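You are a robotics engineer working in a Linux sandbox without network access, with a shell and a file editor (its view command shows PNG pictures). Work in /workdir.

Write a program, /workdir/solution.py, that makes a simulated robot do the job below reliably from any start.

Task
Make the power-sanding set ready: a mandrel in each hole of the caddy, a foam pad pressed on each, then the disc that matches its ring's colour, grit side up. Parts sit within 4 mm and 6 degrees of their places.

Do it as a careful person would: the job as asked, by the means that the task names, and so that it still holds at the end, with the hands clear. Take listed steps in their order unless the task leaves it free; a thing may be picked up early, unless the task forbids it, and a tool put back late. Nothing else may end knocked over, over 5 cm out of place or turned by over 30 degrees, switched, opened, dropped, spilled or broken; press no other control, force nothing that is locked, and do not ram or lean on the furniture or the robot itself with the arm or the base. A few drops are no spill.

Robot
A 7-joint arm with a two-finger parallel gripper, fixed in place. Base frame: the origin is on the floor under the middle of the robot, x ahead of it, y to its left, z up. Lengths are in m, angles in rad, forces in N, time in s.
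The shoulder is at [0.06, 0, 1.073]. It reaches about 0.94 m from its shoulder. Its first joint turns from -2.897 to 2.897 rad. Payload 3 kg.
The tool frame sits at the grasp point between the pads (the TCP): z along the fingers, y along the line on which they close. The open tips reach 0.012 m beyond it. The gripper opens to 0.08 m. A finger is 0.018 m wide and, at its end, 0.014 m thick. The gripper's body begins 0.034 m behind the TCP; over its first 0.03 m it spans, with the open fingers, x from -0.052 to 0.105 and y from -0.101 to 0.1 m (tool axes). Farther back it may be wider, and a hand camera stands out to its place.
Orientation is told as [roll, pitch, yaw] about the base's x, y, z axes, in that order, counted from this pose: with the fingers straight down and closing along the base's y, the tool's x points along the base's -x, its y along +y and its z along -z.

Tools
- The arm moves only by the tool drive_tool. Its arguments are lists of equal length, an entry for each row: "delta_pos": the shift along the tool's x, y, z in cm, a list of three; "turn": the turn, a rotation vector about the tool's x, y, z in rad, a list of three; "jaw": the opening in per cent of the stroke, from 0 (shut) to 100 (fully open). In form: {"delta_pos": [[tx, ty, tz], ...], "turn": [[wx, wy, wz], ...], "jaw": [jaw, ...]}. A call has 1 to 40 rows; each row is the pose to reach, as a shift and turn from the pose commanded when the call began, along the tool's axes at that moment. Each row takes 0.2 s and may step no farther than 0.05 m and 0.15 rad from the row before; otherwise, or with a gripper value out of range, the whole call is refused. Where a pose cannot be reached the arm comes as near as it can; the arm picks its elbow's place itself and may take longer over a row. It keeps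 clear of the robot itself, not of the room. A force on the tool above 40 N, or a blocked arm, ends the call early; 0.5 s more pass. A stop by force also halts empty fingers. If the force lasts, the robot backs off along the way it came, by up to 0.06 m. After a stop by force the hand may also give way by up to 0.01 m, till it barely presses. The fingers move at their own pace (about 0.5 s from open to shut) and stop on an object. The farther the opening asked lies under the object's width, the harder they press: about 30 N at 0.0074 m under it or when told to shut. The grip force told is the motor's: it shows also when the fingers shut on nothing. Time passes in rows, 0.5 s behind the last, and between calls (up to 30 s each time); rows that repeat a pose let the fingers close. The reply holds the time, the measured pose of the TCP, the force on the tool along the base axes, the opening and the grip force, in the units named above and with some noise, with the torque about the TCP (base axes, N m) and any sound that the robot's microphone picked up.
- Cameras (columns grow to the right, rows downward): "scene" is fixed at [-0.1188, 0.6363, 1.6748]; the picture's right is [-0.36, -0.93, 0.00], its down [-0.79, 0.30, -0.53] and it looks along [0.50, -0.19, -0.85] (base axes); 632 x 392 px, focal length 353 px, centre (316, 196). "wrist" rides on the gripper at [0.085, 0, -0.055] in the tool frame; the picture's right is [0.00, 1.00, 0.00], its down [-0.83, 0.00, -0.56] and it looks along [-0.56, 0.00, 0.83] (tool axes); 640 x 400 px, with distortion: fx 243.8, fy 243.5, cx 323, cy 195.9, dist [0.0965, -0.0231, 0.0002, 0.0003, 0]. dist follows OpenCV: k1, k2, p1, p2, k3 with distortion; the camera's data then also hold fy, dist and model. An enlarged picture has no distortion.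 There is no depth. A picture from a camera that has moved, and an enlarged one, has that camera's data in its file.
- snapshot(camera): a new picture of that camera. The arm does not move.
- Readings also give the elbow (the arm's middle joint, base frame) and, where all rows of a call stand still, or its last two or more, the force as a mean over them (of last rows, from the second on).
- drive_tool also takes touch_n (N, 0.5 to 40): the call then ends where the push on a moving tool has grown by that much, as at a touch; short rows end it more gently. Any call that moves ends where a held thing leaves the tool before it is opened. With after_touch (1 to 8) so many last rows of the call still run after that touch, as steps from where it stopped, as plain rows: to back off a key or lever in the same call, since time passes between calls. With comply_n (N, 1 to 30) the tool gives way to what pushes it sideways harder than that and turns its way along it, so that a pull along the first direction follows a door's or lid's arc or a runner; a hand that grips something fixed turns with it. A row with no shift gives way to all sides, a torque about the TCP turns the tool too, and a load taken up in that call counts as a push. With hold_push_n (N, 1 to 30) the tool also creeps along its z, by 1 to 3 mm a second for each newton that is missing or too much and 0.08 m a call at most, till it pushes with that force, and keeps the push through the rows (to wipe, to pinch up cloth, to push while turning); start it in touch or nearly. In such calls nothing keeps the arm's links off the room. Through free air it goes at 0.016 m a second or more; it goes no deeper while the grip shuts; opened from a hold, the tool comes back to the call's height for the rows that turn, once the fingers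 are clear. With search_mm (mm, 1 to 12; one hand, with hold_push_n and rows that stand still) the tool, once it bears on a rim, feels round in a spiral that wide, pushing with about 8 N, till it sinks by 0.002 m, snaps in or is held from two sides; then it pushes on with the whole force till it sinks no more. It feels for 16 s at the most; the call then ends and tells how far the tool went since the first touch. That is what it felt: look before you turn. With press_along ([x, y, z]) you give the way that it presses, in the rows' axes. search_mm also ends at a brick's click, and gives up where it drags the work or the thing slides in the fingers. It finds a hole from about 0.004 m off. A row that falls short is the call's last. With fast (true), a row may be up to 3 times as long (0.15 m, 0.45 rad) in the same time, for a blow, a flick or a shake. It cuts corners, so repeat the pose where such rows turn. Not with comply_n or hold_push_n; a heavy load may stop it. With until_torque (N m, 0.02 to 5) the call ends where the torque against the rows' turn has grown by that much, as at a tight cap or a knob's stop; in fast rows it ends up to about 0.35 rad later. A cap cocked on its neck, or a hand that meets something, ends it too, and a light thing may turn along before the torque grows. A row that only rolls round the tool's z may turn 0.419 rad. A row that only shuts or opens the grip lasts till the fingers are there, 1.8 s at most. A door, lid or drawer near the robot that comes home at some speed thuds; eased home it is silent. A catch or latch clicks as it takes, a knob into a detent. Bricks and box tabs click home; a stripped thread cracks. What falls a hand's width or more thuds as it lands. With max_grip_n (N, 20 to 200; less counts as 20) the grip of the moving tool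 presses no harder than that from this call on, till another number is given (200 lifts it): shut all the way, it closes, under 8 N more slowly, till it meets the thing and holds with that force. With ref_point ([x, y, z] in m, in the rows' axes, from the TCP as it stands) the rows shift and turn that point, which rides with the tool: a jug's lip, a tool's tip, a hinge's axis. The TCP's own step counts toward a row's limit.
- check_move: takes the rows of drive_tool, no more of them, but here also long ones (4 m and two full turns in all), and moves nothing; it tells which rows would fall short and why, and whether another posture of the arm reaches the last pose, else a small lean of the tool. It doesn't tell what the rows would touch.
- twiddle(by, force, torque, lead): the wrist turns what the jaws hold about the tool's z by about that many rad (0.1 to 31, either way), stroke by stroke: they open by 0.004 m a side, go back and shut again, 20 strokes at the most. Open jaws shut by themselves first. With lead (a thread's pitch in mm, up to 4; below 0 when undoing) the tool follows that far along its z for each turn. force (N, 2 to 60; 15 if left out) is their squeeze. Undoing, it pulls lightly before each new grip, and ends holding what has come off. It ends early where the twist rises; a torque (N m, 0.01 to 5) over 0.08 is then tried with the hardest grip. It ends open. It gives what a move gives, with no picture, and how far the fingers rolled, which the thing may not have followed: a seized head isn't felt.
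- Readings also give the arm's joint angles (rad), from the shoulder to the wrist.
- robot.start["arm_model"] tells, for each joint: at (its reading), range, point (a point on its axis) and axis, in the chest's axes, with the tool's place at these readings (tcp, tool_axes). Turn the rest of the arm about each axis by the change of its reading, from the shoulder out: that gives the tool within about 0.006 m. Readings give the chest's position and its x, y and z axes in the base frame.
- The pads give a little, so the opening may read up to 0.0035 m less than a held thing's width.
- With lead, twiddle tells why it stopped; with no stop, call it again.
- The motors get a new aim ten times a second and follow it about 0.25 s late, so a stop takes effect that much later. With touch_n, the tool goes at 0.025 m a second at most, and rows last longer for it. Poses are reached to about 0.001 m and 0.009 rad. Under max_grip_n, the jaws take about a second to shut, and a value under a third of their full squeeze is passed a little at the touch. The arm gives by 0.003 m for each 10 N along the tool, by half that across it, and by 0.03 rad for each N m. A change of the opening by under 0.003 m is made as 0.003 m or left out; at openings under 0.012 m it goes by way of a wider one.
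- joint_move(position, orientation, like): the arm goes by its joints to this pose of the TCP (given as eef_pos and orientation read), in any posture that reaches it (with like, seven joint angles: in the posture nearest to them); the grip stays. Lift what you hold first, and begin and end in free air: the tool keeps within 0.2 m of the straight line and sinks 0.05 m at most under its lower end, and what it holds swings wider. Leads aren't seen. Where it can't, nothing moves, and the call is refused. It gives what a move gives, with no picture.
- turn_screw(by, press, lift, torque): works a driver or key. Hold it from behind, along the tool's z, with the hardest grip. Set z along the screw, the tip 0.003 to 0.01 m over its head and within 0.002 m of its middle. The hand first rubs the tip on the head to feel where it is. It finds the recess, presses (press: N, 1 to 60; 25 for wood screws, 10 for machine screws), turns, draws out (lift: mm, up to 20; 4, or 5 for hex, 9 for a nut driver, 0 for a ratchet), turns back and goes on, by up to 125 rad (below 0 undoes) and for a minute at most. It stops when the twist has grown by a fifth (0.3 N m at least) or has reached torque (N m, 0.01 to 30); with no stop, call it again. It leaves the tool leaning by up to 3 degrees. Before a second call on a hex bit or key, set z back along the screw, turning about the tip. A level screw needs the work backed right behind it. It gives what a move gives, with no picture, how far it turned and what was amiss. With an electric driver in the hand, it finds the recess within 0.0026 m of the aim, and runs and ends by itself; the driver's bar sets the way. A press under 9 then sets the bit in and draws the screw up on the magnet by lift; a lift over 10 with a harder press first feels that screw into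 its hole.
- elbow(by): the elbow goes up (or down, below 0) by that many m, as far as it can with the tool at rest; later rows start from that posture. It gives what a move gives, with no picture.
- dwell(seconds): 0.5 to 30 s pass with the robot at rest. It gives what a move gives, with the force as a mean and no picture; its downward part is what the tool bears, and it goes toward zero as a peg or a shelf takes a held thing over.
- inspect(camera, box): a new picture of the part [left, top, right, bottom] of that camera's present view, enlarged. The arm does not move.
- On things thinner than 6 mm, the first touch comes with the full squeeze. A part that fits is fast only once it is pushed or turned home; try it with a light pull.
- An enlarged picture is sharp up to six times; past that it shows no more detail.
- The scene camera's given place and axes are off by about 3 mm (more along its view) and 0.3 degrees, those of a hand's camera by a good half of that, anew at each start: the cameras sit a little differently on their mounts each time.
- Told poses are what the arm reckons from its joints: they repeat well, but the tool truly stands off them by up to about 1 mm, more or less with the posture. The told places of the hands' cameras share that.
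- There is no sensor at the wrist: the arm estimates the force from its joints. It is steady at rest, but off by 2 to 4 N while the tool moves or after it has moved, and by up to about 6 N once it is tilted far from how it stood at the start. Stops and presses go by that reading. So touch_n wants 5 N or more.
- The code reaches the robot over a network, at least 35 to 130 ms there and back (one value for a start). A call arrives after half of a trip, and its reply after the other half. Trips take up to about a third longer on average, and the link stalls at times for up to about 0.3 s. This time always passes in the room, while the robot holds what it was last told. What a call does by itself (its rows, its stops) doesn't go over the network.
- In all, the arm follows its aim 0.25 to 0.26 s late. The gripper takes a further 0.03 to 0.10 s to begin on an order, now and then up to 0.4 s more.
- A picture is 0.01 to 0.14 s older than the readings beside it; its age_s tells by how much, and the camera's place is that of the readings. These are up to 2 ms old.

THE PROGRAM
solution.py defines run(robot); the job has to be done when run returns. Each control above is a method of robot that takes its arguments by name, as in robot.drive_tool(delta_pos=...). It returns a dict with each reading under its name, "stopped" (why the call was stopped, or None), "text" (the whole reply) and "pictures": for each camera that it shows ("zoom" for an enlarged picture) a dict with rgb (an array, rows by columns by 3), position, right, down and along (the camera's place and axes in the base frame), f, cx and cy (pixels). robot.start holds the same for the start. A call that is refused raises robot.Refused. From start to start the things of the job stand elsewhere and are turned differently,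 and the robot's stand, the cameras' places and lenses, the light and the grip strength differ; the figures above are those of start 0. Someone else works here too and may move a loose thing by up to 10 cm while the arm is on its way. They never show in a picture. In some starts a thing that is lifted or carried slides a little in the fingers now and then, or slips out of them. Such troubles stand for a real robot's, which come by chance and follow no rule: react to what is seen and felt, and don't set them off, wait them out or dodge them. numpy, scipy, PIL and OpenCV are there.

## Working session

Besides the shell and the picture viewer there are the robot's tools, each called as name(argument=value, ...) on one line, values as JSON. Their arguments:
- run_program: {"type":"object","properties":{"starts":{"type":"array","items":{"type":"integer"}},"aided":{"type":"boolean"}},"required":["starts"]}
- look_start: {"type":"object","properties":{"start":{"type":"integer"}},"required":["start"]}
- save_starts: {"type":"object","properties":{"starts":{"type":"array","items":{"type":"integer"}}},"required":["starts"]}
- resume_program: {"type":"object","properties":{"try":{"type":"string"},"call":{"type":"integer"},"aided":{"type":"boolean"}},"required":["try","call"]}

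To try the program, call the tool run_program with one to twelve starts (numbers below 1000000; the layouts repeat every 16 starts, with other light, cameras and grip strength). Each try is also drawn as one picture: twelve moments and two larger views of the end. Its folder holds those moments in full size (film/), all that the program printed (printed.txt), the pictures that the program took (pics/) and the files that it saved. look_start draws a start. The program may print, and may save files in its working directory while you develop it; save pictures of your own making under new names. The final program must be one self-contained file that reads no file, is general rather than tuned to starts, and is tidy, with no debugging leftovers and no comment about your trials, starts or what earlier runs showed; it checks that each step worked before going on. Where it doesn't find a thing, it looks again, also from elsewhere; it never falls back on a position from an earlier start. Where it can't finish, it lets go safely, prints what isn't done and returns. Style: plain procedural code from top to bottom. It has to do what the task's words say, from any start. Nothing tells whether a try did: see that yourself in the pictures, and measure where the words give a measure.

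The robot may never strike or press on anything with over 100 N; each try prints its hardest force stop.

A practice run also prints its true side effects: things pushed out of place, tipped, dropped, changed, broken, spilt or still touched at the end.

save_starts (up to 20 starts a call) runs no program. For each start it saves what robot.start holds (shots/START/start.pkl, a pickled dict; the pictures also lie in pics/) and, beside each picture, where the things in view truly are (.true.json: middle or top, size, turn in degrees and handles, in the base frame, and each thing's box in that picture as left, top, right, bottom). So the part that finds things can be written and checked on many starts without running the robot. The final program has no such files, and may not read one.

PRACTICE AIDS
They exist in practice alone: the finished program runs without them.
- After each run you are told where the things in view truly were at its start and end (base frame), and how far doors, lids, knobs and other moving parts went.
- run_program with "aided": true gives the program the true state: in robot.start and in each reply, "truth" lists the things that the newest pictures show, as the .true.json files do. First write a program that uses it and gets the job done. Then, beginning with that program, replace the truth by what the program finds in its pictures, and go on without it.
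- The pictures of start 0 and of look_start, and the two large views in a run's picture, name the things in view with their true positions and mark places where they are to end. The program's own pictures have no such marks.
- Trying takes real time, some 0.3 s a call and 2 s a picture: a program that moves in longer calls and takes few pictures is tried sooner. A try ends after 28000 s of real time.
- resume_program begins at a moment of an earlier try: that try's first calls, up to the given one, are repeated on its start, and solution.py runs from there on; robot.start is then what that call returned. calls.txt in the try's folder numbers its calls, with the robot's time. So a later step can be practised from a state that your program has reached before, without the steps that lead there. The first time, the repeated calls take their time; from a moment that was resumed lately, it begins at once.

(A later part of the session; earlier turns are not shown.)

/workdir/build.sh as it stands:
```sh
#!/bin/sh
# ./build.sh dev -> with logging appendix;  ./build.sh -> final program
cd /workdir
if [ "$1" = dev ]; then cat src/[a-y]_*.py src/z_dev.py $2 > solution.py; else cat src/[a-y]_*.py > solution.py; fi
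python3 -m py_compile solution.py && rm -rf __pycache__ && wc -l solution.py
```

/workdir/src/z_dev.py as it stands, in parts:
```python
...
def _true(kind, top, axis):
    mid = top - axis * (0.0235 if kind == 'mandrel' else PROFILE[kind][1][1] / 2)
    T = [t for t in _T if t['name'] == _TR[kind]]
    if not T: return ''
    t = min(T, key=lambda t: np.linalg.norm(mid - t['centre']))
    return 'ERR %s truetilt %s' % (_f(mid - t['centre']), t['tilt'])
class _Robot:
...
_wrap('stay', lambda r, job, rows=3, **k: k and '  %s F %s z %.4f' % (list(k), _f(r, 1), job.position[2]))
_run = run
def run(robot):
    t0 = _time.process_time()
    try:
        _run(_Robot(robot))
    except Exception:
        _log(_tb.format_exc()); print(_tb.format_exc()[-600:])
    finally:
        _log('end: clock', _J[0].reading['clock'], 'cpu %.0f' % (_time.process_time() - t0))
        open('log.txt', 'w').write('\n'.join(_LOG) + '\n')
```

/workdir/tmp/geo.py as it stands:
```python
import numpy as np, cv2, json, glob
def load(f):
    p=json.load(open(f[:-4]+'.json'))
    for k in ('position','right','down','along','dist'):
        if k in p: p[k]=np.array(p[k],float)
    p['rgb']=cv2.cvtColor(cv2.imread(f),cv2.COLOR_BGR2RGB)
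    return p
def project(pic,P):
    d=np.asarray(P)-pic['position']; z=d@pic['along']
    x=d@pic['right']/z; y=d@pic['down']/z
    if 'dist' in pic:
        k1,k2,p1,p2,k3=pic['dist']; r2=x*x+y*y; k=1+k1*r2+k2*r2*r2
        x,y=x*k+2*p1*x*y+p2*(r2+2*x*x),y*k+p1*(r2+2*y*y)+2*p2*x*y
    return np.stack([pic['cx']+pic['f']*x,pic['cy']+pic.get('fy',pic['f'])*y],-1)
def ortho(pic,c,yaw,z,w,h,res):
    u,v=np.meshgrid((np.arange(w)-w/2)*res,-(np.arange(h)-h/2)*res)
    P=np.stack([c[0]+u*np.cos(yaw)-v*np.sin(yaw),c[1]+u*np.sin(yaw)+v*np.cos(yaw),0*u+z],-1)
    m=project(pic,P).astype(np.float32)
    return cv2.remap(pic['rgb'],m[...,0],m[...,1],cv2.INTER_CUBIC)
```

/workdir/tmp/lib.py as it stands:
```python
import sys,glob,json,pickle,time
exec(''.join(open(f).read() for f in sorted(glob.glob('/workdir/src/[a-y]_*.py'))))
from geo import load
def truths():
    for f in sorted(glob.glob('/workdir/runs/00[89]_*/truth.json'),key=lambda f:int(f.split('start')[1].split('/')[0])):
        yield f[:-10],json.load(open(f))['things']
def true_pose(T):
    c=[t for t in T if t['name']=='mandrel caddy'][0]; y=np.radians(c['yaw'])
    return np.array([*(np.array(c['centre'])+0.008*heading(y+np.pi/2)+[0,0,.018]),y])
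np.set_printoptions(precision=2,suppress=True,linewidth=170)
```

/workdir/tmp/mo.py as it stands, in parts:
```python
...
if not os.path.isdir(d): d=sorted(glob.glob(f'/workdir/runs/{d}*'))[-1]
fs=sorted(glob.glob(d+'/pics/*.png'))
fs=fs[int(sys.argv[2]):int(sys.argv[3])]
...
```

run_program(starts=[2], aided=true)

```text
start 2: the program ran to its end; ended at 810 s after 645 calls; force stops 0; side effects: none; picture: runs/012_start2/film.png
truly, at the start (base frame, m): mandrel caddy middle [0.514, 0.403, 0.758], turned 45.0 degrees; foam pad middle [0.526, 0.169, 0.746], turned 57.0 degrees; abrasive disc middle [0.826, 0.249, 0.76], turned -45.0 degrees; sanding mandrel middle [0.225, 0.436, 0.763], turned 73.0 degrees; foam pad middle [0.676, 0.057, 0.755], turned 22.0 degrees; abrasive disc middle [0.714, 0.253, 0.76], turned -45.0 degrees; sanding mandrel middle [0.326, 0.746, 0.763], turned -84.0 degrees; foam pad middle [0.726, -0.047, 0.752], turned 26.0 degrees; abrasive disc middle [0.884, 0.191, 0.76], turned -45.0 degrees; sanding mandrel middle [0.331, 0.345, 0.763], turned -37.0 degrees; foam pad middle [0.597, 0.202, 0.754], turned -142.0 degrees; abrasive disc middle [0.83, 0.138, 0.76], turned -45.0 degrees; sanding mandrel middle [0.376, 0.656, 0.772], turned -45.0 degrees; foam pad middle [0.718, 0.142, 0.755], turned -45.0 degrees; abrasive disc middle [0.772, 0.195, 0.76], turned -45.0 degrees; sanding mandrel middle [0.44, 0.593, 0.772], turned -45.0 degrees
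truly, at the end (base frame, m): mandrel caddy middle [0.514, 0.403, 0.758], turned 45.0 degrees; sanding mandrel middle [0.419, 0.385, 0.776], turned -6.0 degrees; foam pad middle [0.532, 0.498, 0.805], turned 80.0 degrees; abrasive disc middle [0.421, 0.386, 0.814], turned -31.0 degrees; sanding mandrel middle [0.541, 0.376, 0.776], turned 46.0 degrees; foam pad middle [0.476, 0.443, 0.805], turned -9.0 degrees; abrasive disc middle [0.477, 0.444, 0.814], turned -16.0 degrees; sanding mandrel middle [0.533, 0.498, 0.776], turned -75.0 degrees; foam pad middle [0.599, 0.434, 0.805], turned 92.0 degrees; abrasive disc middle [0.533, 0.498, 0.814], turned -46.0 degrees; sanding mandrel middle [0.598, 0.433, 0.776], turned -47.0 degrees; foam pad middle [0.485, 0.32, 0.805], turned 172.0 degrees; abrasive disc middle [0.486, 0.32, 0.814], turned -23.0 degrees; sanding mandrel middle [0.476, 0.442, 0.776], turned -67.0 degrees; foam pad middle [0.42, 0.386, 0.805], turned 6.0 degrees; abrasive disc middle [0.539, 0.377, 0.814], turned -37.0 degrees
```

```bash
cd /workdir && cut -c1-150 runs/012_start2/log.txt | awk 'NR<=50 || (NR>=75 && NR<=100)'; echo ...; cut -c1-150 runs/012_start2/log.txt | tail -32
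```

```text
[33] survey loose [7, 6, 6]
[33] study_table caddy [509.3, 408.3, 775.5, 787.8] rygbpw card True trays 4 loose [7, 6, 6]
[33] plan_grasp mandrel black at [618.6, -69.6, 768.6] tilt 71.3 -> lean 33 yaw 22 gap 9.5 stretch 0.620 cost 0.84
[37] remeasure   1 views share 0.04 tilt 71.3 ERR [266.0, -420.0, -2.0] truetilt 0
[37] reach_for   False share 0.04 q [-0.0, 0.8, -0.0, 1.3, -0.1, 1.6, -0.3]
[37] plan_grasp mandrel black at [335.2, 348.7, 770.3] tilt 64.3 -> lean 39 yaw 43 gap -0.2 stretch 0.407 cost 3.61
[42] remeasure   1 views share 0.95 tilt 0.8 ERR [0.7, -0.1, -0.3] truetilt 0
[42] grasp_holds   no
[42] plan_grasp mandrel black at [331.5, 344.7, 786.2] tilt 0.8 -> lean 0 yaw 16 gap 18.7 stretch 0.357 cost 0.08
[46] remeasure   1 views share 0.91 tilt 0.6 ERR [0.6, -0.3, -0.6] truetilt 0
[48] remeasure   2 views share 0.94 tilt 0.4 ERR [0.5, -0.8, 0.1] truetilt 0
[51] reach_for   True share 0.94 q [0.5, 0.3, 0.3, 2.6, -0.4, 0.3, -0.0]
[54] measure_held   True share 0.98 top [3.7, -0.4, 1.2] axis [0.2, -0.6] w 32.0 f 39 ERR [-0.1, -2.2, 1.2] truetilt 1
[57] measure_seat   hole 5 [-0.1, -0.8, 0.5]
[58] measure_held   True share 0.95 top [3.7, -0.4, 1.2] axis [0.1, -0.5] w 32.0 f 38 ERR [-0.5, -2.5, 1.0] truetilt 1
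[60] measure_held   True share 0.97 top [3.8, -0.4, 1.1] axis [0.0, -0.6] w 32.0 f 38 ERR [-0.6, -2.7, 0.5] truetilt 1
[67]   STOP drive_tool stopped in row 4: it sank and bears again, or is held from two sides; the commanded pose is now the measured o {} [0.5988, 0.43
[67] stay   ['hold_push_n', 'search_mm', 'press_along'] F [-1.5, -2.2, 3.8] z 0.8013
[68] lower_mandrel   True off [-1.4, -1.8, 1.2]
[71] check_seated   True share 0.94 off [0.1, -0.3, 22.9] tilt 0.2 ERR [0.4, 0.3, -1.2] truetilt 0
[71] plan_grasp mandrel black at [327.4, 750.3, 781.0] tilt 2.2 -> lean 10 yaw 5 gap 19.9 stretch 0.687 cost 0.14
[75] remeasure   1 views share 0.96 tilt 0.1 ERR [1.0, -0.5, -0.3] truetilt 0
[77] remeasure   2 views share 0.77 tilt 1.2 ERR [1.4, 0.0, -1.0] truetilt 0
[80] reach_for   True share 0.88 q [1.0, 1.1, 0.3, 1.2, -0.4, 0.7, 0.1]
[83] measure_held   True share 0.78 top [1.2, -0.0, -0.3] axis [-10.7, 0.5] w 32.8 f 35 ERR [0.1, -1.3, 0.3] truetilt 1
[86] measure_seat   hole 2 [0.5, -0.4, -0.0]
[87] measure_held   True share 0.79 top [1.6, 0.0, -0.6] axis [-10.9, 0.6] w 32.8 f 35 ERR [1.0, -2.3, 0.4] truetilt 2
[89] measure_held   True share 0.80 top [1.7, 0.0, -0.7] axis [-10.9, 0.7] w 32.8 f 35 ERR [0.2, -2.2, 0.3] truetilt 2
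[96]   STOP drive_tool stopped in row 4: it sank and bears again, or is held from two sides; the commanded pose is now the measured o {} [0.5341, 0.49
[96] stay   ['hold_push_n', 'search_mm', 'press_along'] F [-1.1, -2.9, 4.2] z 0.7992
[97] lower_mandrel   True off [0.3, -1.8, 1.1]
[100] check_seated   True share 0.92 off [0.5, -0.4, 22.8] tilt 0.6 ERR [0.6, 0.3, -1.2] truetilt 0
[100] plan_grasp mandrel black at [226.4, 436.3, 781.7] tilt 2.5 -> lean 0 yaw 36 gap 16.9 stretch 0.396 cost 0.05
[104] remeasure   1 views share 0.89 tilt 0.4 ERR [1.1, 0.5, -0.7] truetilt 0
[106] remeasure   2 views share 0.92 tilt 0.2 ERR [1.1, 0.3, -0.3] truetilt 0
[109] reach_for   True share 0.94 q [0.7, 0.4, 0.5, 2.5, -0.6, 0.4, -0.2]
[112] measure_held   True share 0.97 top [2.4, -0.1, 0.4] axis [-0.9, -0.1] w 32.4 f 35 ERR [1.8, -2.2, 1.4] truetilt 2
[115] measure_seat   hole 4 [-0.4, -0.5, 0.2]
[116] measure_held   True share 0.90 top [2.8, -0.1, 0.1] axis [-1.3, -0.0] w 32.4 f 34 ERR [-0.1, -3.2, 1.8] truetilt 2
[118] measure_held   True share 0.94 top [2.7, -0.1, 0.2] axis [-1.2, -0.3] w 32.4 f 35 ERR [0.3, -3.7, 1.3] truetilt 2
[125]   STOP drive_tool stopped in row 4: it sank and bears again, or is held from two sides; the commanded pose is now the measured o {} [0.543, 0.37
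[125] stay   ['hold_push_n', 'search_mm', 'press_along'] F [-0.8, -0.9, 6.1] z 0.8007
[126] lower_mandrel   True off [1.1, -1.9, 1.8]
[129] check_seated   True share 0.95 off [0.0, -0.4, 23.0] tilt 0.4 ERR [-0.0, -0.5, -1.0] truetilt 0
[129] plan_grasp mandrel black at [378.9, 660.7, 788.2] tilt 2.0 -> lean 0 yaw 41 gap 26.5 stretch 0.657 cost 0.05
[133] remeasure   1 views share 0.88 tilt 0.4 ERR [0.7, 0.3, -0.4] truetilt 0
[135] remeasure   2 views share 0.91 tilt 0.2 ERR [0.6, -0.0, 0.2] truetilt 0
[138] reach_for   True share 0.94 q [0.8, 1.0, 0.4, 1.4, -0.5, 0.9, -0.5]
[141] measure_held   True share 1.00 top [2.1, -0.4, 1.1] axis [-0.7, -0.2] w 32.4 f 34 ERR [1.5, -2.8, 0.5] truetilt 0
[144] measure_seat   hole 1 [0.1, 0.0, -0.0]
[203] measure_held   True share 0.89 top [3.3, -0.3, 5.0] axis [-1.6, 0.4] w 31.6 f 41 ERR [-55.7, -54.3, 108.8] truetilt 0
[205] measure_held   True share 0.91 top [3.7, -0.2, 4.5] axis [-2.1, 0.8] w 31.6 f 40 ERR [-56.0, -58.4, 35.7] truetilt 0
[212]   STOP drive_tool stopped in row 4: it sank and bears again, or is held from two sides; the commanded pose is now the measured o {} [0.4844, 0.3
[212] stay   ['hold_push_n', 'search_mm', 'press_along'] F [-0.3, -0.2, 6.7] z 0.8058
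[213]   STOP drive_tool stopped in row 2: the force on the tool changed by as much as was asked; the commanded pose now lies on the ro {} [0.4844, 0.3
[213] lower_mandrel   True off [-1.6, -3.6, 2.5]
[216] check_seated   True share 0.92 off [-0.5, -0.7, 22.7] tilt 0.4 ERR [-56.0, -57.4, -1.3] truetilt 0
[216] plan_grasp mandrel black at [202.5, 639.4, 778.9] tilt 1.4 -> lean 0 yaw 28 gap 28.4 stretch 0.577 cost 0.05
[220] remeasure   1 views share 0.93 tilt 0.2 ERR [0.7, 0.3, -0.5] truetilt 0
[222] remeasure   2 views share 0.95 tilt 0.4 ERR [0.8, 0.4, -0.5] truetilt 0
[225] reach_for   True share 0.97 q [0.9, 0.8, 0.4, 1.8, -0.5, 0.7, -0.2]
[228] measure_held   True share 1.00 top [2.5, -0.5, -0.4] axis [-1.2, -0.2] w 32.4 f 34 ERR [0.9, -2.1, 1.1] truetilt 0
[231] measure_seat   hole 0 [-0.8, 0.3, -0.0]
[232] measure_held   True share 0.96 top [2.8, -0.5, -0.7] axis [-1.5, -0.3] w 32.4 f 34 ERR [-0.2, -2.4, 0.5] truetilt 1
[234] measure_held   True share 0.96 top [2.9, -0.5, -0.7] axis [-1.5, -0.3] w 32.4 f 34 ERR [-0.3, -3.5, 1.0] truetilt 1
[241]   STOP drive_tool stopped in row 4: it sank and bears again, or is held from two sides; the commanded pose is now the measured o {} [0.4199, 0.3
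[241] stay   ['hold_push_n', 'search_mm', 'press_along'] F [-0.5, -1.0, 5.6] z 0.7994
[242] lower_mandrel   True off [0.3, -2.8, 1.6]
[245] check_seated   True share 0.93 off [-0.2, -0.0, 22.8] tilt 0.5 ERR [0.1, 0.2, -1.2] truetilt 0
[245] plan_grasp pad orange at [730.8, -49.4, 754.4] tilt 18.7 -> lean 18 yaw -41 gap 7.1 stretch 0.591 cost 0.64
[249] remeasure   1 views share 0.98 tilt 13.7 ERR [0.4, -0.3, -0.7] truetilt 14
[251] remeasure   2 views share 0.95 tilt 13.3 ERR [0.4, -0.4, -0.9] truetilt 14
[254] reach_for   True share 0.97 q [0.1, 0.8, -0.2, 1.8, 0.1, 0.5, 0.7]
[257] measure_held   True share 0.88 top [0.5, -0.3, 4.2] axis [-19.7, 0.5] w 36.0 f 10 ERR [0.7, -1.4, -0.6] truetilt 14
[260] measure_seat   hole 5 [-0.1, 0.0, -0.3]
[261] measure_held   True share 0.82 top [0.6, -0.3, 4.1] axis [-19.9, 0.5] w 36.0 f 10 ERR [0.9, 0.1, -0.1] truetilt 1
...
[567] stay   ['hold_push_n', 'press_along'] F [-7.0, -4.1, 20.9] z 0.8282
[570] press   True
[571] check_seated   True share 0.88 off [-2.3, 1.1, 39.7] tilt 1.1 ERR [0.6, -0.1, -1.3] truetilt 0
[571] plan_grasp disc white at [772.0, 308.2, 760.1] tilt 2.5 -> lean 0 yaw 7 gap 3.4 stretch 0.702 cost 1.02
[576] remeasure   1 views share 0.98 tilt 0.3 ERR [54.1, 53.7, 0.4] truetilt 0
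[576] grasp_holds   no
[576] plan_grasp disc white at [768.1, 306.7, 762.9] tilt 0.3 -> lean -18 yaw 149 gap 3.3 stretch 0.643 cost 1.78
[581] remeasure   1 views share 0.91 tilt 0.6 ERR [54.4, 54.2, 0.1] truetilt 0
[583] remeasure   2 views share 0.90 tilt 1.2 ERR [54.3, 54.1, -0.2] truetilt 0
[586] reach_for   True share 0.98 q [0.2, 1.1, 0.3, 1.3, -0.7, 0.6, -2.1]
[589] measure_held   True share 0.97 top [0.7, -0.2, 4.2] axis [17.0, 3.9] w 50.8 f 33 ERR [54.0, 54.4, 61.3] truetilt 0
[592] measure_seat   hole 5 [0.5, 1.1, -0.3]
[593] measure_held   True share 1.00 top [0.8, -0.2, 4.1] axis [16.8, 3.9] w 50.8 f 33 ERR [42.8, 60.1, 81.3] truetilt 0
[595] measure_held   True share 0.99 top [0.8, -0.2, 4.1] axis [16.8, 3.9] w 50.8 f 32 ERR [59.5, 56.9, 10.2] truetilt 0
[600] check_seated   True share 0.97 off [0.9, 2.5, 40.1] tilt 0.1 ERR [60.2, 58.0, -0.9] truetilt 0
[605] stay   ['hold_push_n', 'press_along'] F [-4.4, -5.3, 20.4] z 0.8282
[608] press   True
[609] check_seated   True share 0.97 off [1.0, 2.3, 40.0] tilt 0.2 ERR [60.4, 57.8, -1.0] truetilt 0
[609] plan_grasp disc yellow at [717.3, 254.1, 761.4] tilt 3.2 -> lean -10 yaw 136 gap 4.8 stretch 0.607 cost 0.68
[613] remeasure   1 views share 0.89 tilt 5.3 ERR [0.3, 0.4, 0.8] truetilt 0
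[615] remeasure   2 views share 0.75 tilt 4.9 ERR [0.2, 0.3, 0.9] truetilt 0
[618] reach_for   True share 0.71 q [0.2, 0.9, 0.2, 1.7, -0.7, 0.6, -1.8]
[621] measure_held   True share 0.42 top [1.1, -0.2, 6.4] axis [11.1, 2.4] w 50.4 f 32 ERR [0.4, -0.2, -0.7] truetilt 4
[624] measure_seat   hole 1 [0.2, 0.9, -0.3]
[625] measure_held   True share 0.95 top [1.7, -0.1, 6.5] axis [12.0, 2.6] w 50.4 f 32 ERR [0.3, -0.0, -1.3] truetilt 1
[627] measure_held   True share 0.90 top [2.0, -0.2, 6.2] axis [11.7, 2.3] w 50.4 f 33 ERR [1.0, -0.1, -0.7] truetilt 1
[629]   STOP drive_tool stopped in row 4: the force on the tool changed by as much as was asked; the commanded pose now lies on the ro {} [0.4742, 0.4
[632] check_seated   True share 0.84 off [0.1, 2.9, 39.9] tilt 1.5 ERR [-0.1, 0.6, -1.1] truetilt 0
[637] stay   ['hold_push_n', 'press_along'] F [-3.6, -2.5, 21.0] z 0.8280
[640] press   True
[641] check_seated   True share 0.86 off [0.2, 2.5, 39.5] tilt 1.1 ERR [-0.1, -0.8, -1.5] truetilt 0
[645] end: clock 810.1 cpu 64
```

View /workdir/runs/012_start2/film.png

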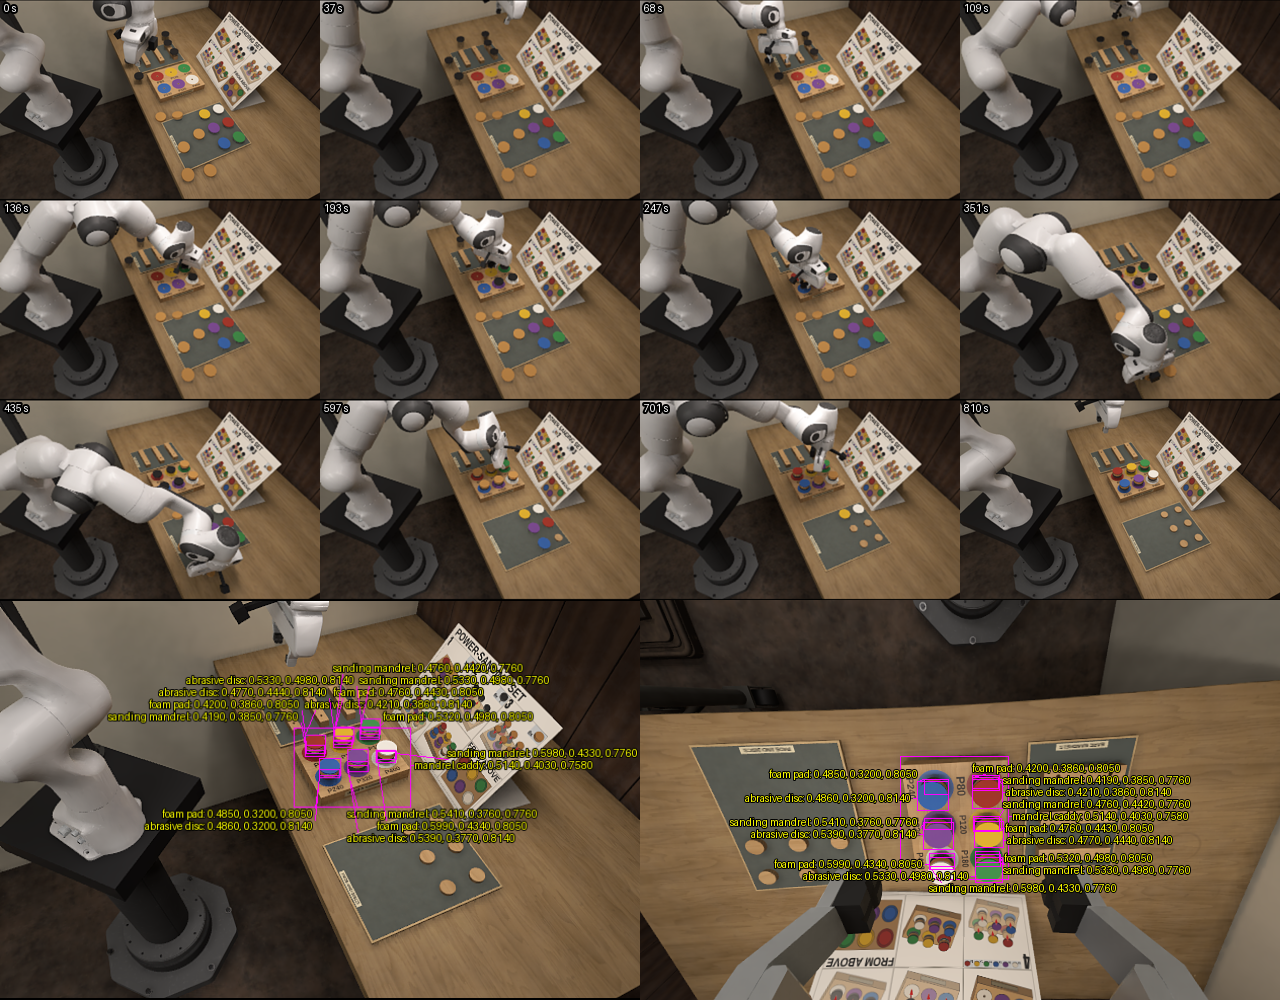

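```bash
cd /workdir/tmp && grep -n "measure_held" ../runs/012_start2/log.txt | sed -n '19,36p' | cut -c1-140; python3 - <<'E'
import cv2,numpy as np
d='../runs/012_start2/pics/'
ims=[cv2.imread(d+'%03d_zoom.png'%n) for n in (54,60,89,257,263,621)]
print([i.shape for i in ims])
ims=[cv2.resize(i,(620,int(620*i.shape[0]/i.shape[1]))) for i in ims]
h=max(i.shape[0] for i in ims); ims=[cv2.copyMakeBorder(i,0,h-i.shape[0],0,0,0) for i in ims]
o=np.vstack([np.hstack(ims[:3]),np.hstack(ims[3:])]); o=(255*(o/255)**0.7).astype(np.uint8)
cv2.imwrite('a.png',o)
E
```

```text
76:[205] measure_held   True share 0.91 top [3.7, -0.2, 4.5] axis [-2.1, 0.8] w 31.6 f 40 ERR [-56.0, -58.4, 35.7] truetilt 0
86:[228] measure_held   True share 1.00 top [2.5, -0.5, -0.4] axis [-1.2, -0.2] w 32.4 f 34 ERR [0.9, -2.1, 1.1] truetilt 0
88:[232] measure_held   True share 0.96 top [2.8, -0.5, -0.7] axis [-1.5, -0.3] w 32.4 f 34 ERR [-0.2, -2.4, 0.5] truetilt 1
89:[234] measure_held   True share 0.96 top [2.9, -0.5, -0.7] axis [-1.5, -0.3] w 32.4 f 34 ERR [-0.3, -3.5, 1.0] truetilt 1
98:[257] measure_held   True share 0.88 top [0.5, -0.3, 4.2] axis [-19.7, 0.5] w 36.0 f 10 ERR [0.7, -1.4, -0.6] truetilt 14
100:[261] measure_held   True share 0.82 top [0.6, -0.3, 4.1] axis [-19.9, 0.5] w 36.0 f 10 ERR [0.9, 0.1, -0.1] truetilt 1
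101:[263] measure_held   True share 0.94 top [2.5, -0.3, 3.4] axis [-18.8, 0.4] w 36.0 f 11 ERR [-0.9, -1.0, 0.3] truetilt 1
114:[293] measure_held   True share 0.89 top [-0.8, -0.2, 3.1] axis [-1.4, 0.7] w 36.4 f 10 ERR [0.1, 0.2, -0.6] truetilt 0
116:[297] measure_held   True share 0.89 top [-0.5, -0.3, 2.9] axis [-1.7, 0.7] w 36.4 f 10 ERR [0.2, -0.1, -0.1] truetilt 2
117:[299] measure_held   True share 0.99 top [0.8, -0.4, 5.5] axis [-0.6, 0.2] w 36.4 f 10 ERR [1.8, -0.6, -0.4] truetilt 2
130:[328] measure_held   True share 0.93 top [-0.4, -0.3, 3.2] axis [-0.3, 0.1] w 36.4 f 10 ERR [128.0, -53.5, 49.4] truetilt 0
132:[332] measure_held   True share 0.86 top [-1.2, -0.4, 3.1] axis [-1.7, -0.0] w 36.4 f 10 ERR [-55.9, -57.6, 83.9] truetilt 0
133:[334] measure_held   True share 1.00 top [-0.1, -0.4, 3.0] axis [-0.3, 0.0] w 36.4 f 9 ERR [-54.2, -58.3, 10.7] truetilt 0
143:[359] measure_held   True share 0.88 top [-0.0, -0.4, 3.1] axis [-10.6, -0.4] w 36.4 f 9 ERR [0.9, -1.5, -0.5] truetilt 1
145:[363] measure_held   True share 0.97 top [0.2, -0.4, 2.9] axis [-10.7, -0.5] w 36.4 f 10 ERR [0.3, -1.8, 0.2] truetilt 0
146:[365] measure_held   True share 0.99 top [0.5, -0.4, 2.7] axis [-10.8, -0.5] w 36.4 f 9 ERR [0.4, -1.6, 0.1] truetilt 0
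158:[394] measure_held   True share 0.94 top [-0.1, -0.5, 3.9] axis [-10.2, -0.8] w 36.4 f 9 ERR [1.3, -1.2, 0.1] truetilt 20
160:[398] measure_held   True share 0.93 top [-0.2, -0.5, 3.9] axis [-10.2, -0.8] w 36.4 f 10 ERR [0.6, -1.3, -0.6] truetilt 0[ WARN:0@0.014] global loadsave.cpp:275 findDecoder imread_('../runs/012_start2/pics/054_zoom.png'): can't open/read file: check file path/integrity
[ WARN:0@0.014] global loadsave.cpp:275 findDecoder imread_('../runs/012_start2/pics/060_zoom.png'): can't open/read file: check file path/integrity
[ WARN:0@0.014] global loadsave.cpp:275 findDecoder imread_('../runs/012_start2/pics/089_zoom.png'): can't open/read file: check file path/integrity
[ WARN:0@0.024] global loadsave.cpp:275 findDecoder imread_('../runs/012_start2/pics/263_zoom.png'): can't open/read file: check file path/integrity
[ WARN:0@0.024] global loadsave.cpp:275 findDecoder imread_('../runs/012_start2/pics/621_zoom.png'): can't open/read file: check file path/integrity
Traceback (most recent call last):
  File "<stdin>", line 4, in <module>
AttributeError: 'NoneType' object has no attribute 'shape'
```

View /workdir/tmp/a.png

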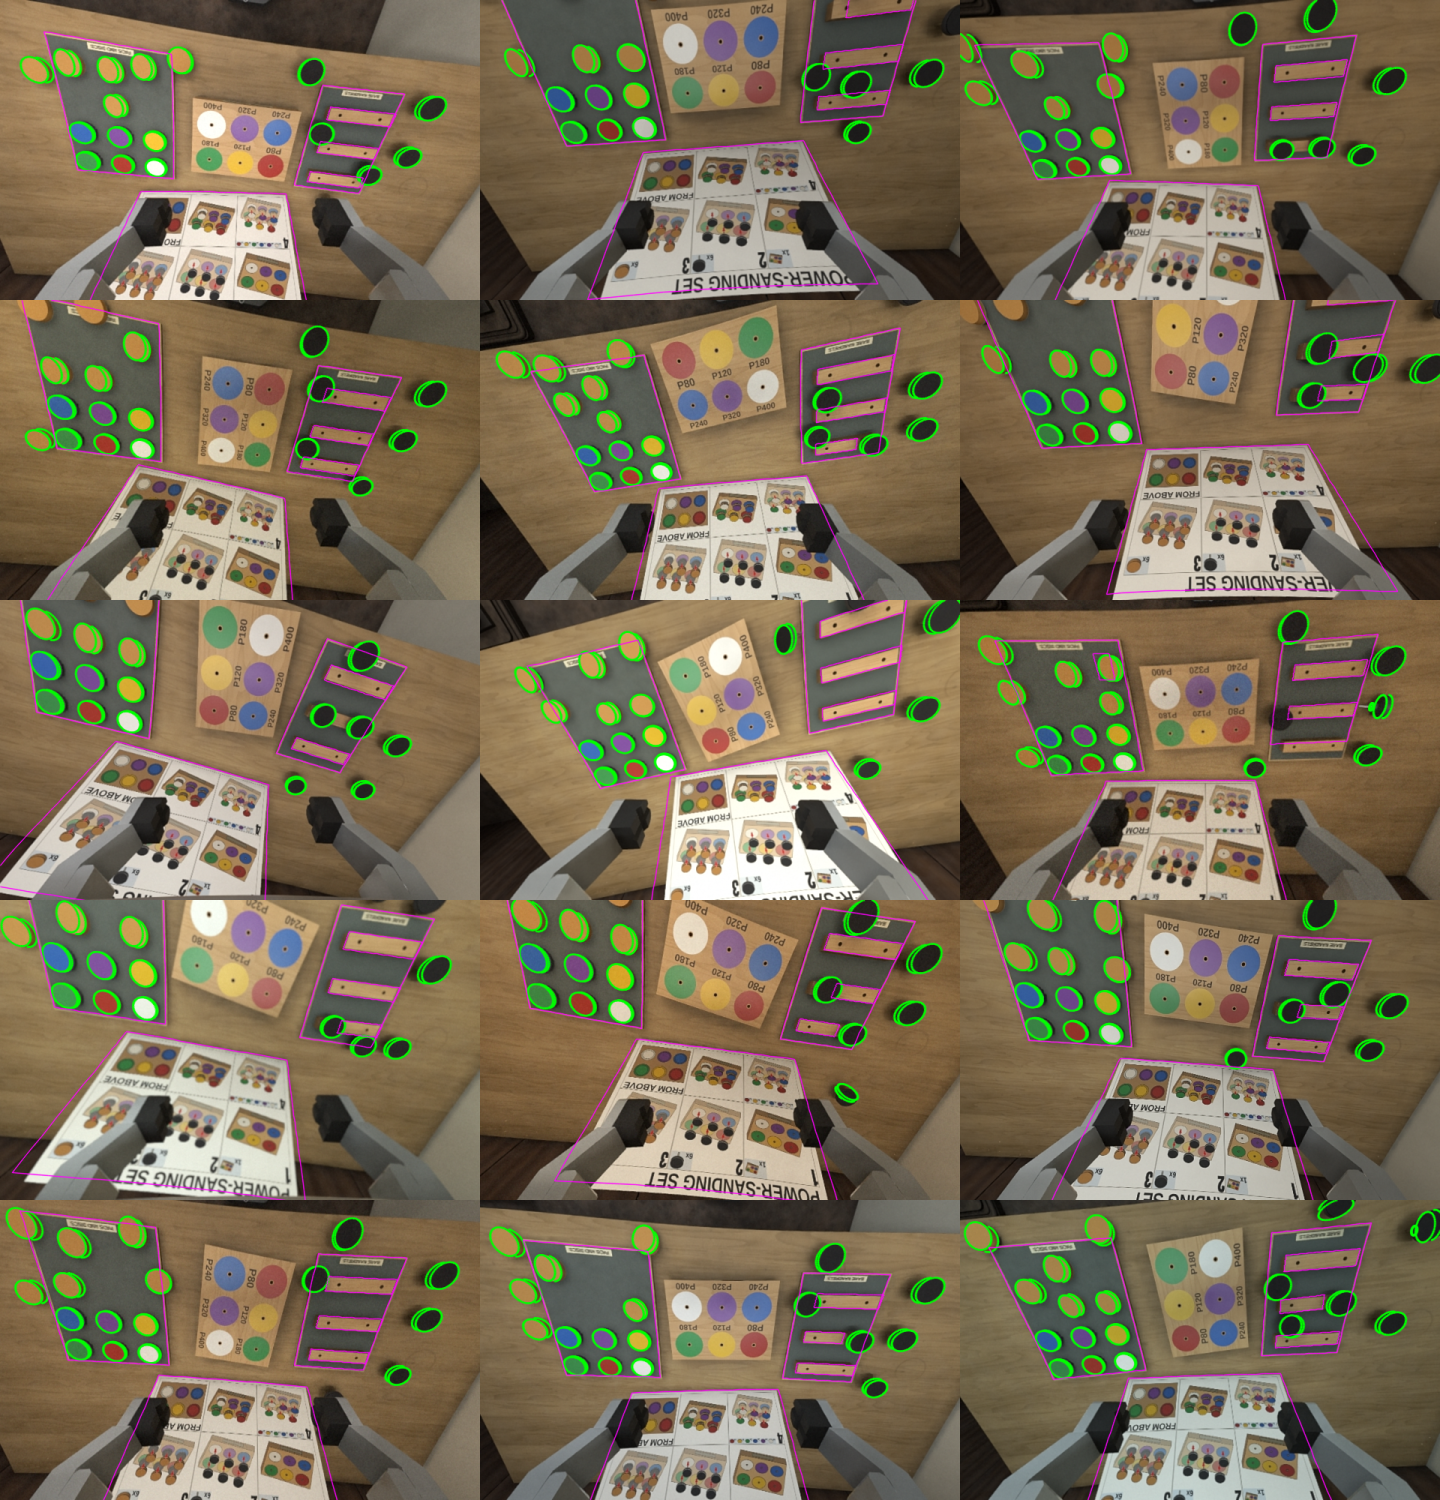

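```bash
cd /workdir/tmp && rm a.png; ls ../runs/012_start2/pics | grep png | wc -l; ls ../runs/012_start2/pics | grep png | sed -n '1,40p' | tr '\n' ' '; sed -n '30,62p' ../runs/012_start2/calls.txt | awk '{printf "%s:%s ",$1,$4}'; du -sh ../runs/012_start2; df -h /workdir | tail -1
```

```text
208
000_scene.png 000_wrist.png 003_wrist.png 004_wrist.png 008_wrist.png 011_wrist.png 013_wrist.png 016_wrist.png 018_wrist.png 021_wrist.png 026_wrist.png 030_wrist.png 034_wrist.png 037_wrist.png 041_wrist.png 045_wrist.png 046_zoom.png 051_wrist.png 052_zoom.png 056_wrist.png 057_zoom.png 059_zoom.png 061_zoom.png 066_zoom.png 070_zoom.png 071_zoom.png 073_zoom.png 086_zoom.png 090_wrist.png 091_zoom.png 093_zoom.png 096_zoom.png 100_zoom.png 104_zoom.png 105_zoom.png 107_zoom.png 120_zoom.png 123_wrist.png 124_zoom.png 127_zoom.png 30:snapshot 31:drive_tool 32:drive_tool 33:snapshot 34:drive_tool 35:check_move 36:snapshot 37:inspect 38:drive_tool 39:drive_tool 40:check_move 41:snapshot 42:inspect 43:drive_tool 44:check_move 45:snapshot 46:inspect 47:drive_tool 48:inspect 49:drive_tool 50:inspect 51:drive_tool 52:drive_tool 53:drive_tool 54:inspect 55:drive_tool 56:check_move 57:inspect 58:inspect 59:drive_tool 60:inspect 61:drive_tool 62:drive_tool 66M	../runs/012_start2
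/dev/vda        252G  1.8G   80G   3% /
```

```bash
cd /workdir/tmp && cat >> lib.py <<'E'
import os
def rundir(p): return sorted(glob.glob(f'/workdir/runs/{p}*'))[-1]+'/'
def picmap(d):
    calls=[int(l.split()[0]) for l in open(d+'calls.txt') if l.split()[-1] in('snapshot','inspect')]
    fs=sorted([f for f in glob.glob(d+'pics/*.png') if not os.path.basename(f).startswith('000_')],key=lambda f:int(os.path.basename(f).split('_')[0]))
    return dict(zip(calls,fs))
def sheet(ims,cols=3,w=480,gamma=1.0,labels=None):
    ims=[cv2.resize(i,(w,int(w*i.shape[0]/i.shape[1])),interpolation=cv2.INTER_AREA) for i in ims]
    if labels:
        for i,l in zip(ims,labels): cv2.putText(i,str(l),(3,15),0,0.5,(255,255,0),1)
    while len(ims)%cols: ims.append(ims[0]*0)
    rows=[]
    for k in range(0,len(ims),cols):
        h=max(i.shape[0] for i in ims[k:k+cols]); rows.append(np.hstack([cv2.copyMakeBorder(i,0,h-i.shape[0],0,0,0) for i in ims[k:k+cols]]))
    cv2.imwrite('/workdir/tmp/a.png',(255*(np.vstack(rows)[...,::-1]/255)**gamma).astype(np.uint8))
E
cat > pc.py <<'E'
from lib import *
# pc.py RUN cols width gamma call call ...   (nearest earlier picture of each call)
d=rundir(sys.argv[1]); M=picmap(d)
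ns=[max(k for k in M if k<=int(a)) for a in sys.argv[5:]]
sheet([load(M[n])['rgb'] for n in ns],int(sys.argv[2]),int(sys.argv[3]),float(sys.argv[4]),ns); print(ns)
E
python3 pc.py 012 3 520 0.7 54 60 89 257 263 621
```

```text
[54, 60, 89, 257, 263, 621]
```

View /workdir/tmp/a.png

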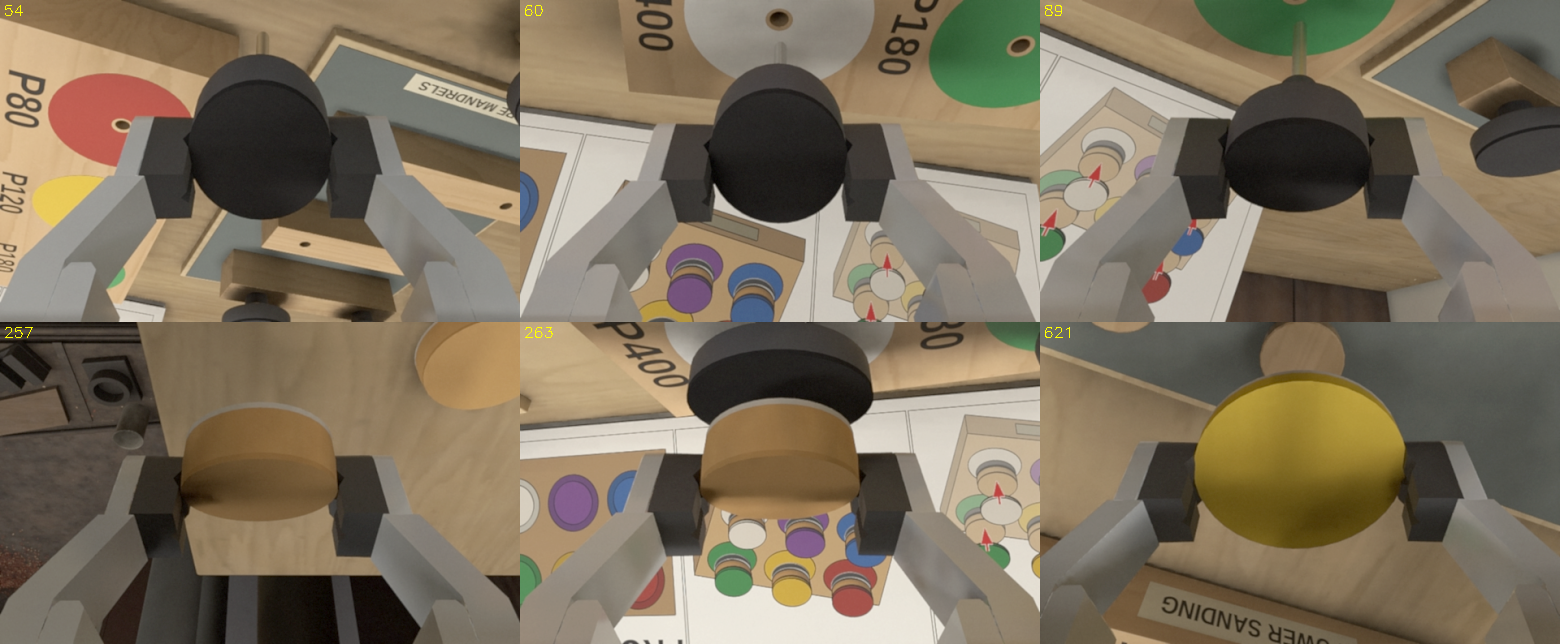

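```bash
cd /workdir && python3 - <<'E'
s=open('src/z_dev.py').read()
s=s.replace("_run = run\n","""import pickle as _pk, copy as _cp
_DUMP = []
_lk = look
def look(job, *a, **k):
    v = _lk(job, *a, **k)
    _DUMP.append(_cp.deepcopy(dict(call=_N[0], who=_tb.extract_stack()[-2].name, truth=list(_T), reading={q: job.reading[q] for q in ('gripper_width', 'gripper_force')},
                      job={q: x for q, x in vars(job).items() if q not in ('robot', 'reading', 'camera')})))
    return v
_run = run
""").replace("        open('log.txt'","        _pk.dump(_DUMP, open('dump.pkl', 'wb'))\n        open('log.txt'")
s=s.replace("    return 'ERR %s","    if np.linalg.norm(mid - t['centre']) > 0.03: return ''\n    return 'ERR %s")
open('src/z_dev.py','w').write(s)
E
./build.sh dev
```

```text
1202 solution.py
```

run_program(starts=[0,8,9], aided=true)

```text
start 0: the program ran to its end; ended at 960 s after 664 calls; force stops 0; side effects: none; picture: runs/013_start0/film.png
truly, at the start (base frame, m): mandrel caddy middle [0.469, 0.531, 0.758], turned -45.0 degrees; sanding mandrel middle [0.177, 0.798, 0.763], turned 35.0 degrees; foam pad middle [0.464, 0.302, 0.751], turned -124.0 degrees; abrasive disc middle [0.755, 0.391, 0.76], turned -45.0 degrees; sanding mandrel middle [0.307, 0.62, 0.772], turned -126.0 degrees; foam pad middle [0.594, 0.229, 0.755], turned -45.0 degrees; abrasive disc middle [0.643, 0.395, 0.76], turned -45.0 degrees; sanding mandrel middle [0.1, 0.711, 0.763], turned -108.0 degrees; foam pad middle [0.652, 0.171, 0.755], turned -45.0 degrees; abrasive disc middle [0.813, 0.333, 0.76], turned -45.0 degrees; sanding mandrel middle [0.258, 0.49, 0.763], turned -148.0 degrees; foam pad middle [0.534, 0.266, 0.755], turned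 130.0 degrees; abrasive disc middle [0.759, 0.279, 0.76], turned -45.0 degrees; sanding mandrel middle [0.269, 0.784, 0.772], turned -50.0 degrees; foam pad middle [0.648, 0.283, 0.755], turned -45.0 degrees; abrasive disc middle [0.701, 0.337, 0.76], turned -45.0 degrees
truly, at the end (base frame, m): mandrel caddy middle [0.466, 0.527, 0.758], turned -46.0 degrees; sanding mandrel middle [0.504, 0.564, 0.776], turned -92.0 degrees; foam pad middle [0.515, 0.563, 0.817], turned -110.0 degrees; abrasive disc middle [0.755, 0.391, 0.76], turned -45.0 degrees; sanding mandrel middle [0.552, 0.396, 0.768], turned -97.0 degrees; foam pad middle [0.594, 0.229, 0.755], turned -45.0 degrees; abrasive disc middle [0.643, 0.395, 0.76], turned -45.0 degrees; sanding mandrel middle [0.56, 0.506, 0.776], turned -150.0 degrees; foam pad middle [0.507, 0.56, 0.805], turned 75.0 degrees; abrasive disc middle [0.813, 0.333, 0.76], turned -45.0 degrees; sanding mandrel middle [0.383, 0.558, 0.776], turned -156.0 degrees; foam pad middle [0.534, 0.266, 0.755], turned 130.0 degrees; abrasive disc middle [0.759, 0.279, 0.76], turned -45.0 degrees; sanding mandrel middle [0.465, 0.626, 0.788], turned -80.0 degrees; foam pad middle [0.648, 0.283, 0.755], turned -45.0 degrees; abrasive disc middle [0.701, 0.337, 0.76], turned -45.0 degrees
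Not done: the white ring lacks its mandrel, pad, disc.
Not done: the purple ring lacks its pad, disc.
Not done: the blue ring lacks its pad, disc.
Not done: the green ring lacks its pad, disc.
Not done: the yellow ring lacks its pad, disc.
Not done: the red ring lacks its mandrel, pad, disc.

start 8: the program ran to its end; ended at 551 s after 384 calls; force stops 0; side effects: none; picture: runs/013_start8/film.png
truly, at the start (base frame, m): mandrel caddy middle [0.546, 0.291, 0.758], turned -126.0 degrees; sanding mandrel middle [0.272, 0.401, 0.772], turned 2.0 degrees; foam pad middle [0.553, 0.075, 0.755], turned 133.0 degrees; abrasive disc middle [0.82, 0.185, 0.76], turned -45.0 degrees; sanding mandrel middle [0.124, 0.474, 0.763], turned -140.0 degrees; foam pad middle [0.63, 0.018, 0.755], turned -92.0 degrees; abrasive disc middle [0.709, 0.189, 0.76], turned -45.0 degrees; sanding mandrel middle [0.225, 0.551, 0.763], turned 73.0 degrees; foam pad middle [0.732, -0.088, 0.753], turned -48.0 degrees; abrasive disc middle [0.878, 0.126, 0.76], turned -45.0 degrees; sanding mandrel middle [0.367, 0.348, 0.757], turned -150.0 degrees; foam pad middle [0.655, 0.136, 0.755], turned -45.0 degrees; abrasive disc middle [0.824, 0.073, 0.76], turned -45.0 degrees; foam pad middle [0.713, 0.077, 0.755], turned -45.0 degrees; abrasive disc middle [0.766, 0.131, 0.76], turned -45.0 degrees; sanding mandrel middle [0.506, 0.677, 0.763], turned -79.0 degrees
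truly, at the end (base frame, m): mandrel caddy middle [0.546, 0.291, 0.758], turned -126.0 degrees; sanding mandrel middle [0.637, 0.325, 0.776], turned -29.0 degrees; foam pad middle [0.553, 0.075, 0.755], turned 133.0 degrees; abrasive disc middle [0.637, 0.324, 0.813], turned -30.0 degrees; sanding mandrel middle [0.124, 0.474, 0.763], turned -140.0 degrees; foam pad middle [0.47, 0.249, 0.805], turned -62.0 degrees; abrasive disc middle [0.709, 0.189, 0.76], turned -45.0 degrees; sanding mandrel middle [0.225, 0.551, 0.763], turned 73.0 degrees; foam pad middle [0.638, 0.324, 0.805], turned -3.0 degrees; abrasive disc middle [0.878, 0.126, 0.76], turned -45.0 degrees; sanding mandrel middle [0.469, 0.249, 0.776], turned -166.0 degrees; foam pad middle [0.655, 0.136, 0.755], turned -45.0 degrees; abrasive disc middle [0.824, 0.073, 0.76], turned -45.0 degrees; sanding mandrel middle [0.347, 0.664, 0.763], turned 136.0 degrees; foam pad middle [0.713, 0.077, 0.755], turned -45.0 degrees; abrasive disc middle [0.766, 0.131, 0.76], turned -45.0 degrees
Not done: the purple ring lacks its mandrel, pad, disc.
Not done: the blue ring lacks its mandrel, pad, disc.
Not done: the green ring lacks its mandrel, pad, disc.
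Not done: the yellow ring lacks its mandrel, pad, disc.

start 9: the program ran to its end; ended at 831 s after 626 calls; force stops 0; side effects: none; picture: runs/013_start9/film.png
truly, at the start (base frame, m): mandrel caddy middle [0.49, 0.395, 0.758], turned -44.0 degrees; sanding mandrel middle [0.181, 0.598, 0.772], turned -33.0 degrees; foam pad middle [0.562, 0.195, 0.755], turned 172.0 degrees; abrasive disc middle [0.79, 0.285, 0.76], turned -45.0 degrees; sanding mandrel middle [0.261, 0.42, 0.763], turned 9.0 degrees; foam pad middle [0.634, 0.138, 0.755], turned 20.0 degrees; abrasive disc middle [0.679, 0.289, 0.76], turned -45.0 degrees; foam pad middle [0.693, 0.014, 0.755], turned 177.0 degrees; abrasive disc middle [0.848, 0.227, 0.76], turned -45.0 degrees; sanding mandrel middle [0.385, 0.54, 0.772], turned 41.0 degrees; foam pad middle [0.625, 0.235, 0.755], turned -45.0 degrees; abrasive disc middle [0.795, 0.173, 0.76], turned -45.0 degrees; sanding mandrel middle [0.304, 0.762, 0.763], turned -88.0 degrees; foam pad middle [0.75, 0.072, 0.755], turned -37.0 degrees; abrasive disc middle [0.737, 0.231, 0.76], turned -45.0 degrees; sanding mandrel middle [0.508, 0.597, 0.763], turned -143.0 degrees
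truly, at the end (base frame, m): mandrel caddy middle [0.49, 0.395, 0.758], turned -44.0 degrees; sanding mandrel middle [0.528, 0.434, 0.776], turned -30.0 degrees; foam pad middle [0.521, 0.314, 0.805], turned 169.0 degrees; abrasive disc middle [0.469, 0.491, 0.814], turned -44.0 degrees; sanding mandrel middle [0.47, 0.49, 0.776], turned -13.0 degrees; foam pad middle [0.584, 0.379, 0.805], turned 44.0 degrees; abrasive disc middle [0.531, 0.434, 0.814], turned 45.0 degrees; sanding mandrel middle [0.229, 0.682, 0.757], turned -118.0 degrees; foam pad middle [0.469, 0.49, 0.805], turned -140.0 degrees; abrasive disc middle [0.848, 0.227, 0.76], turned -45.0 degrees; sanding mandrel middle [0.521, 0.312, 0.776], turned 12.0 degrees; foam pad middle [0.529, 0.434, 0.805], turned -44.0 degrees; abrasive disc middle [0.407, 0.424, 0.814], turned -8.0 degrees; sanding mandrel middle [0.585, 0.379, 0.776], turned -149.0 degrees; foam pad middle [0.407, 0.423, 0.805], turned 26.0 degrees; abrasive disc middle [0.737, 0.231, 0.76], turned -45.0 degrees
Not done: the white ring lacks its disc.
Not done: the purple ring lacks its mandrel, pad, disc.
Not done: the green ring lacks its disc.
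```

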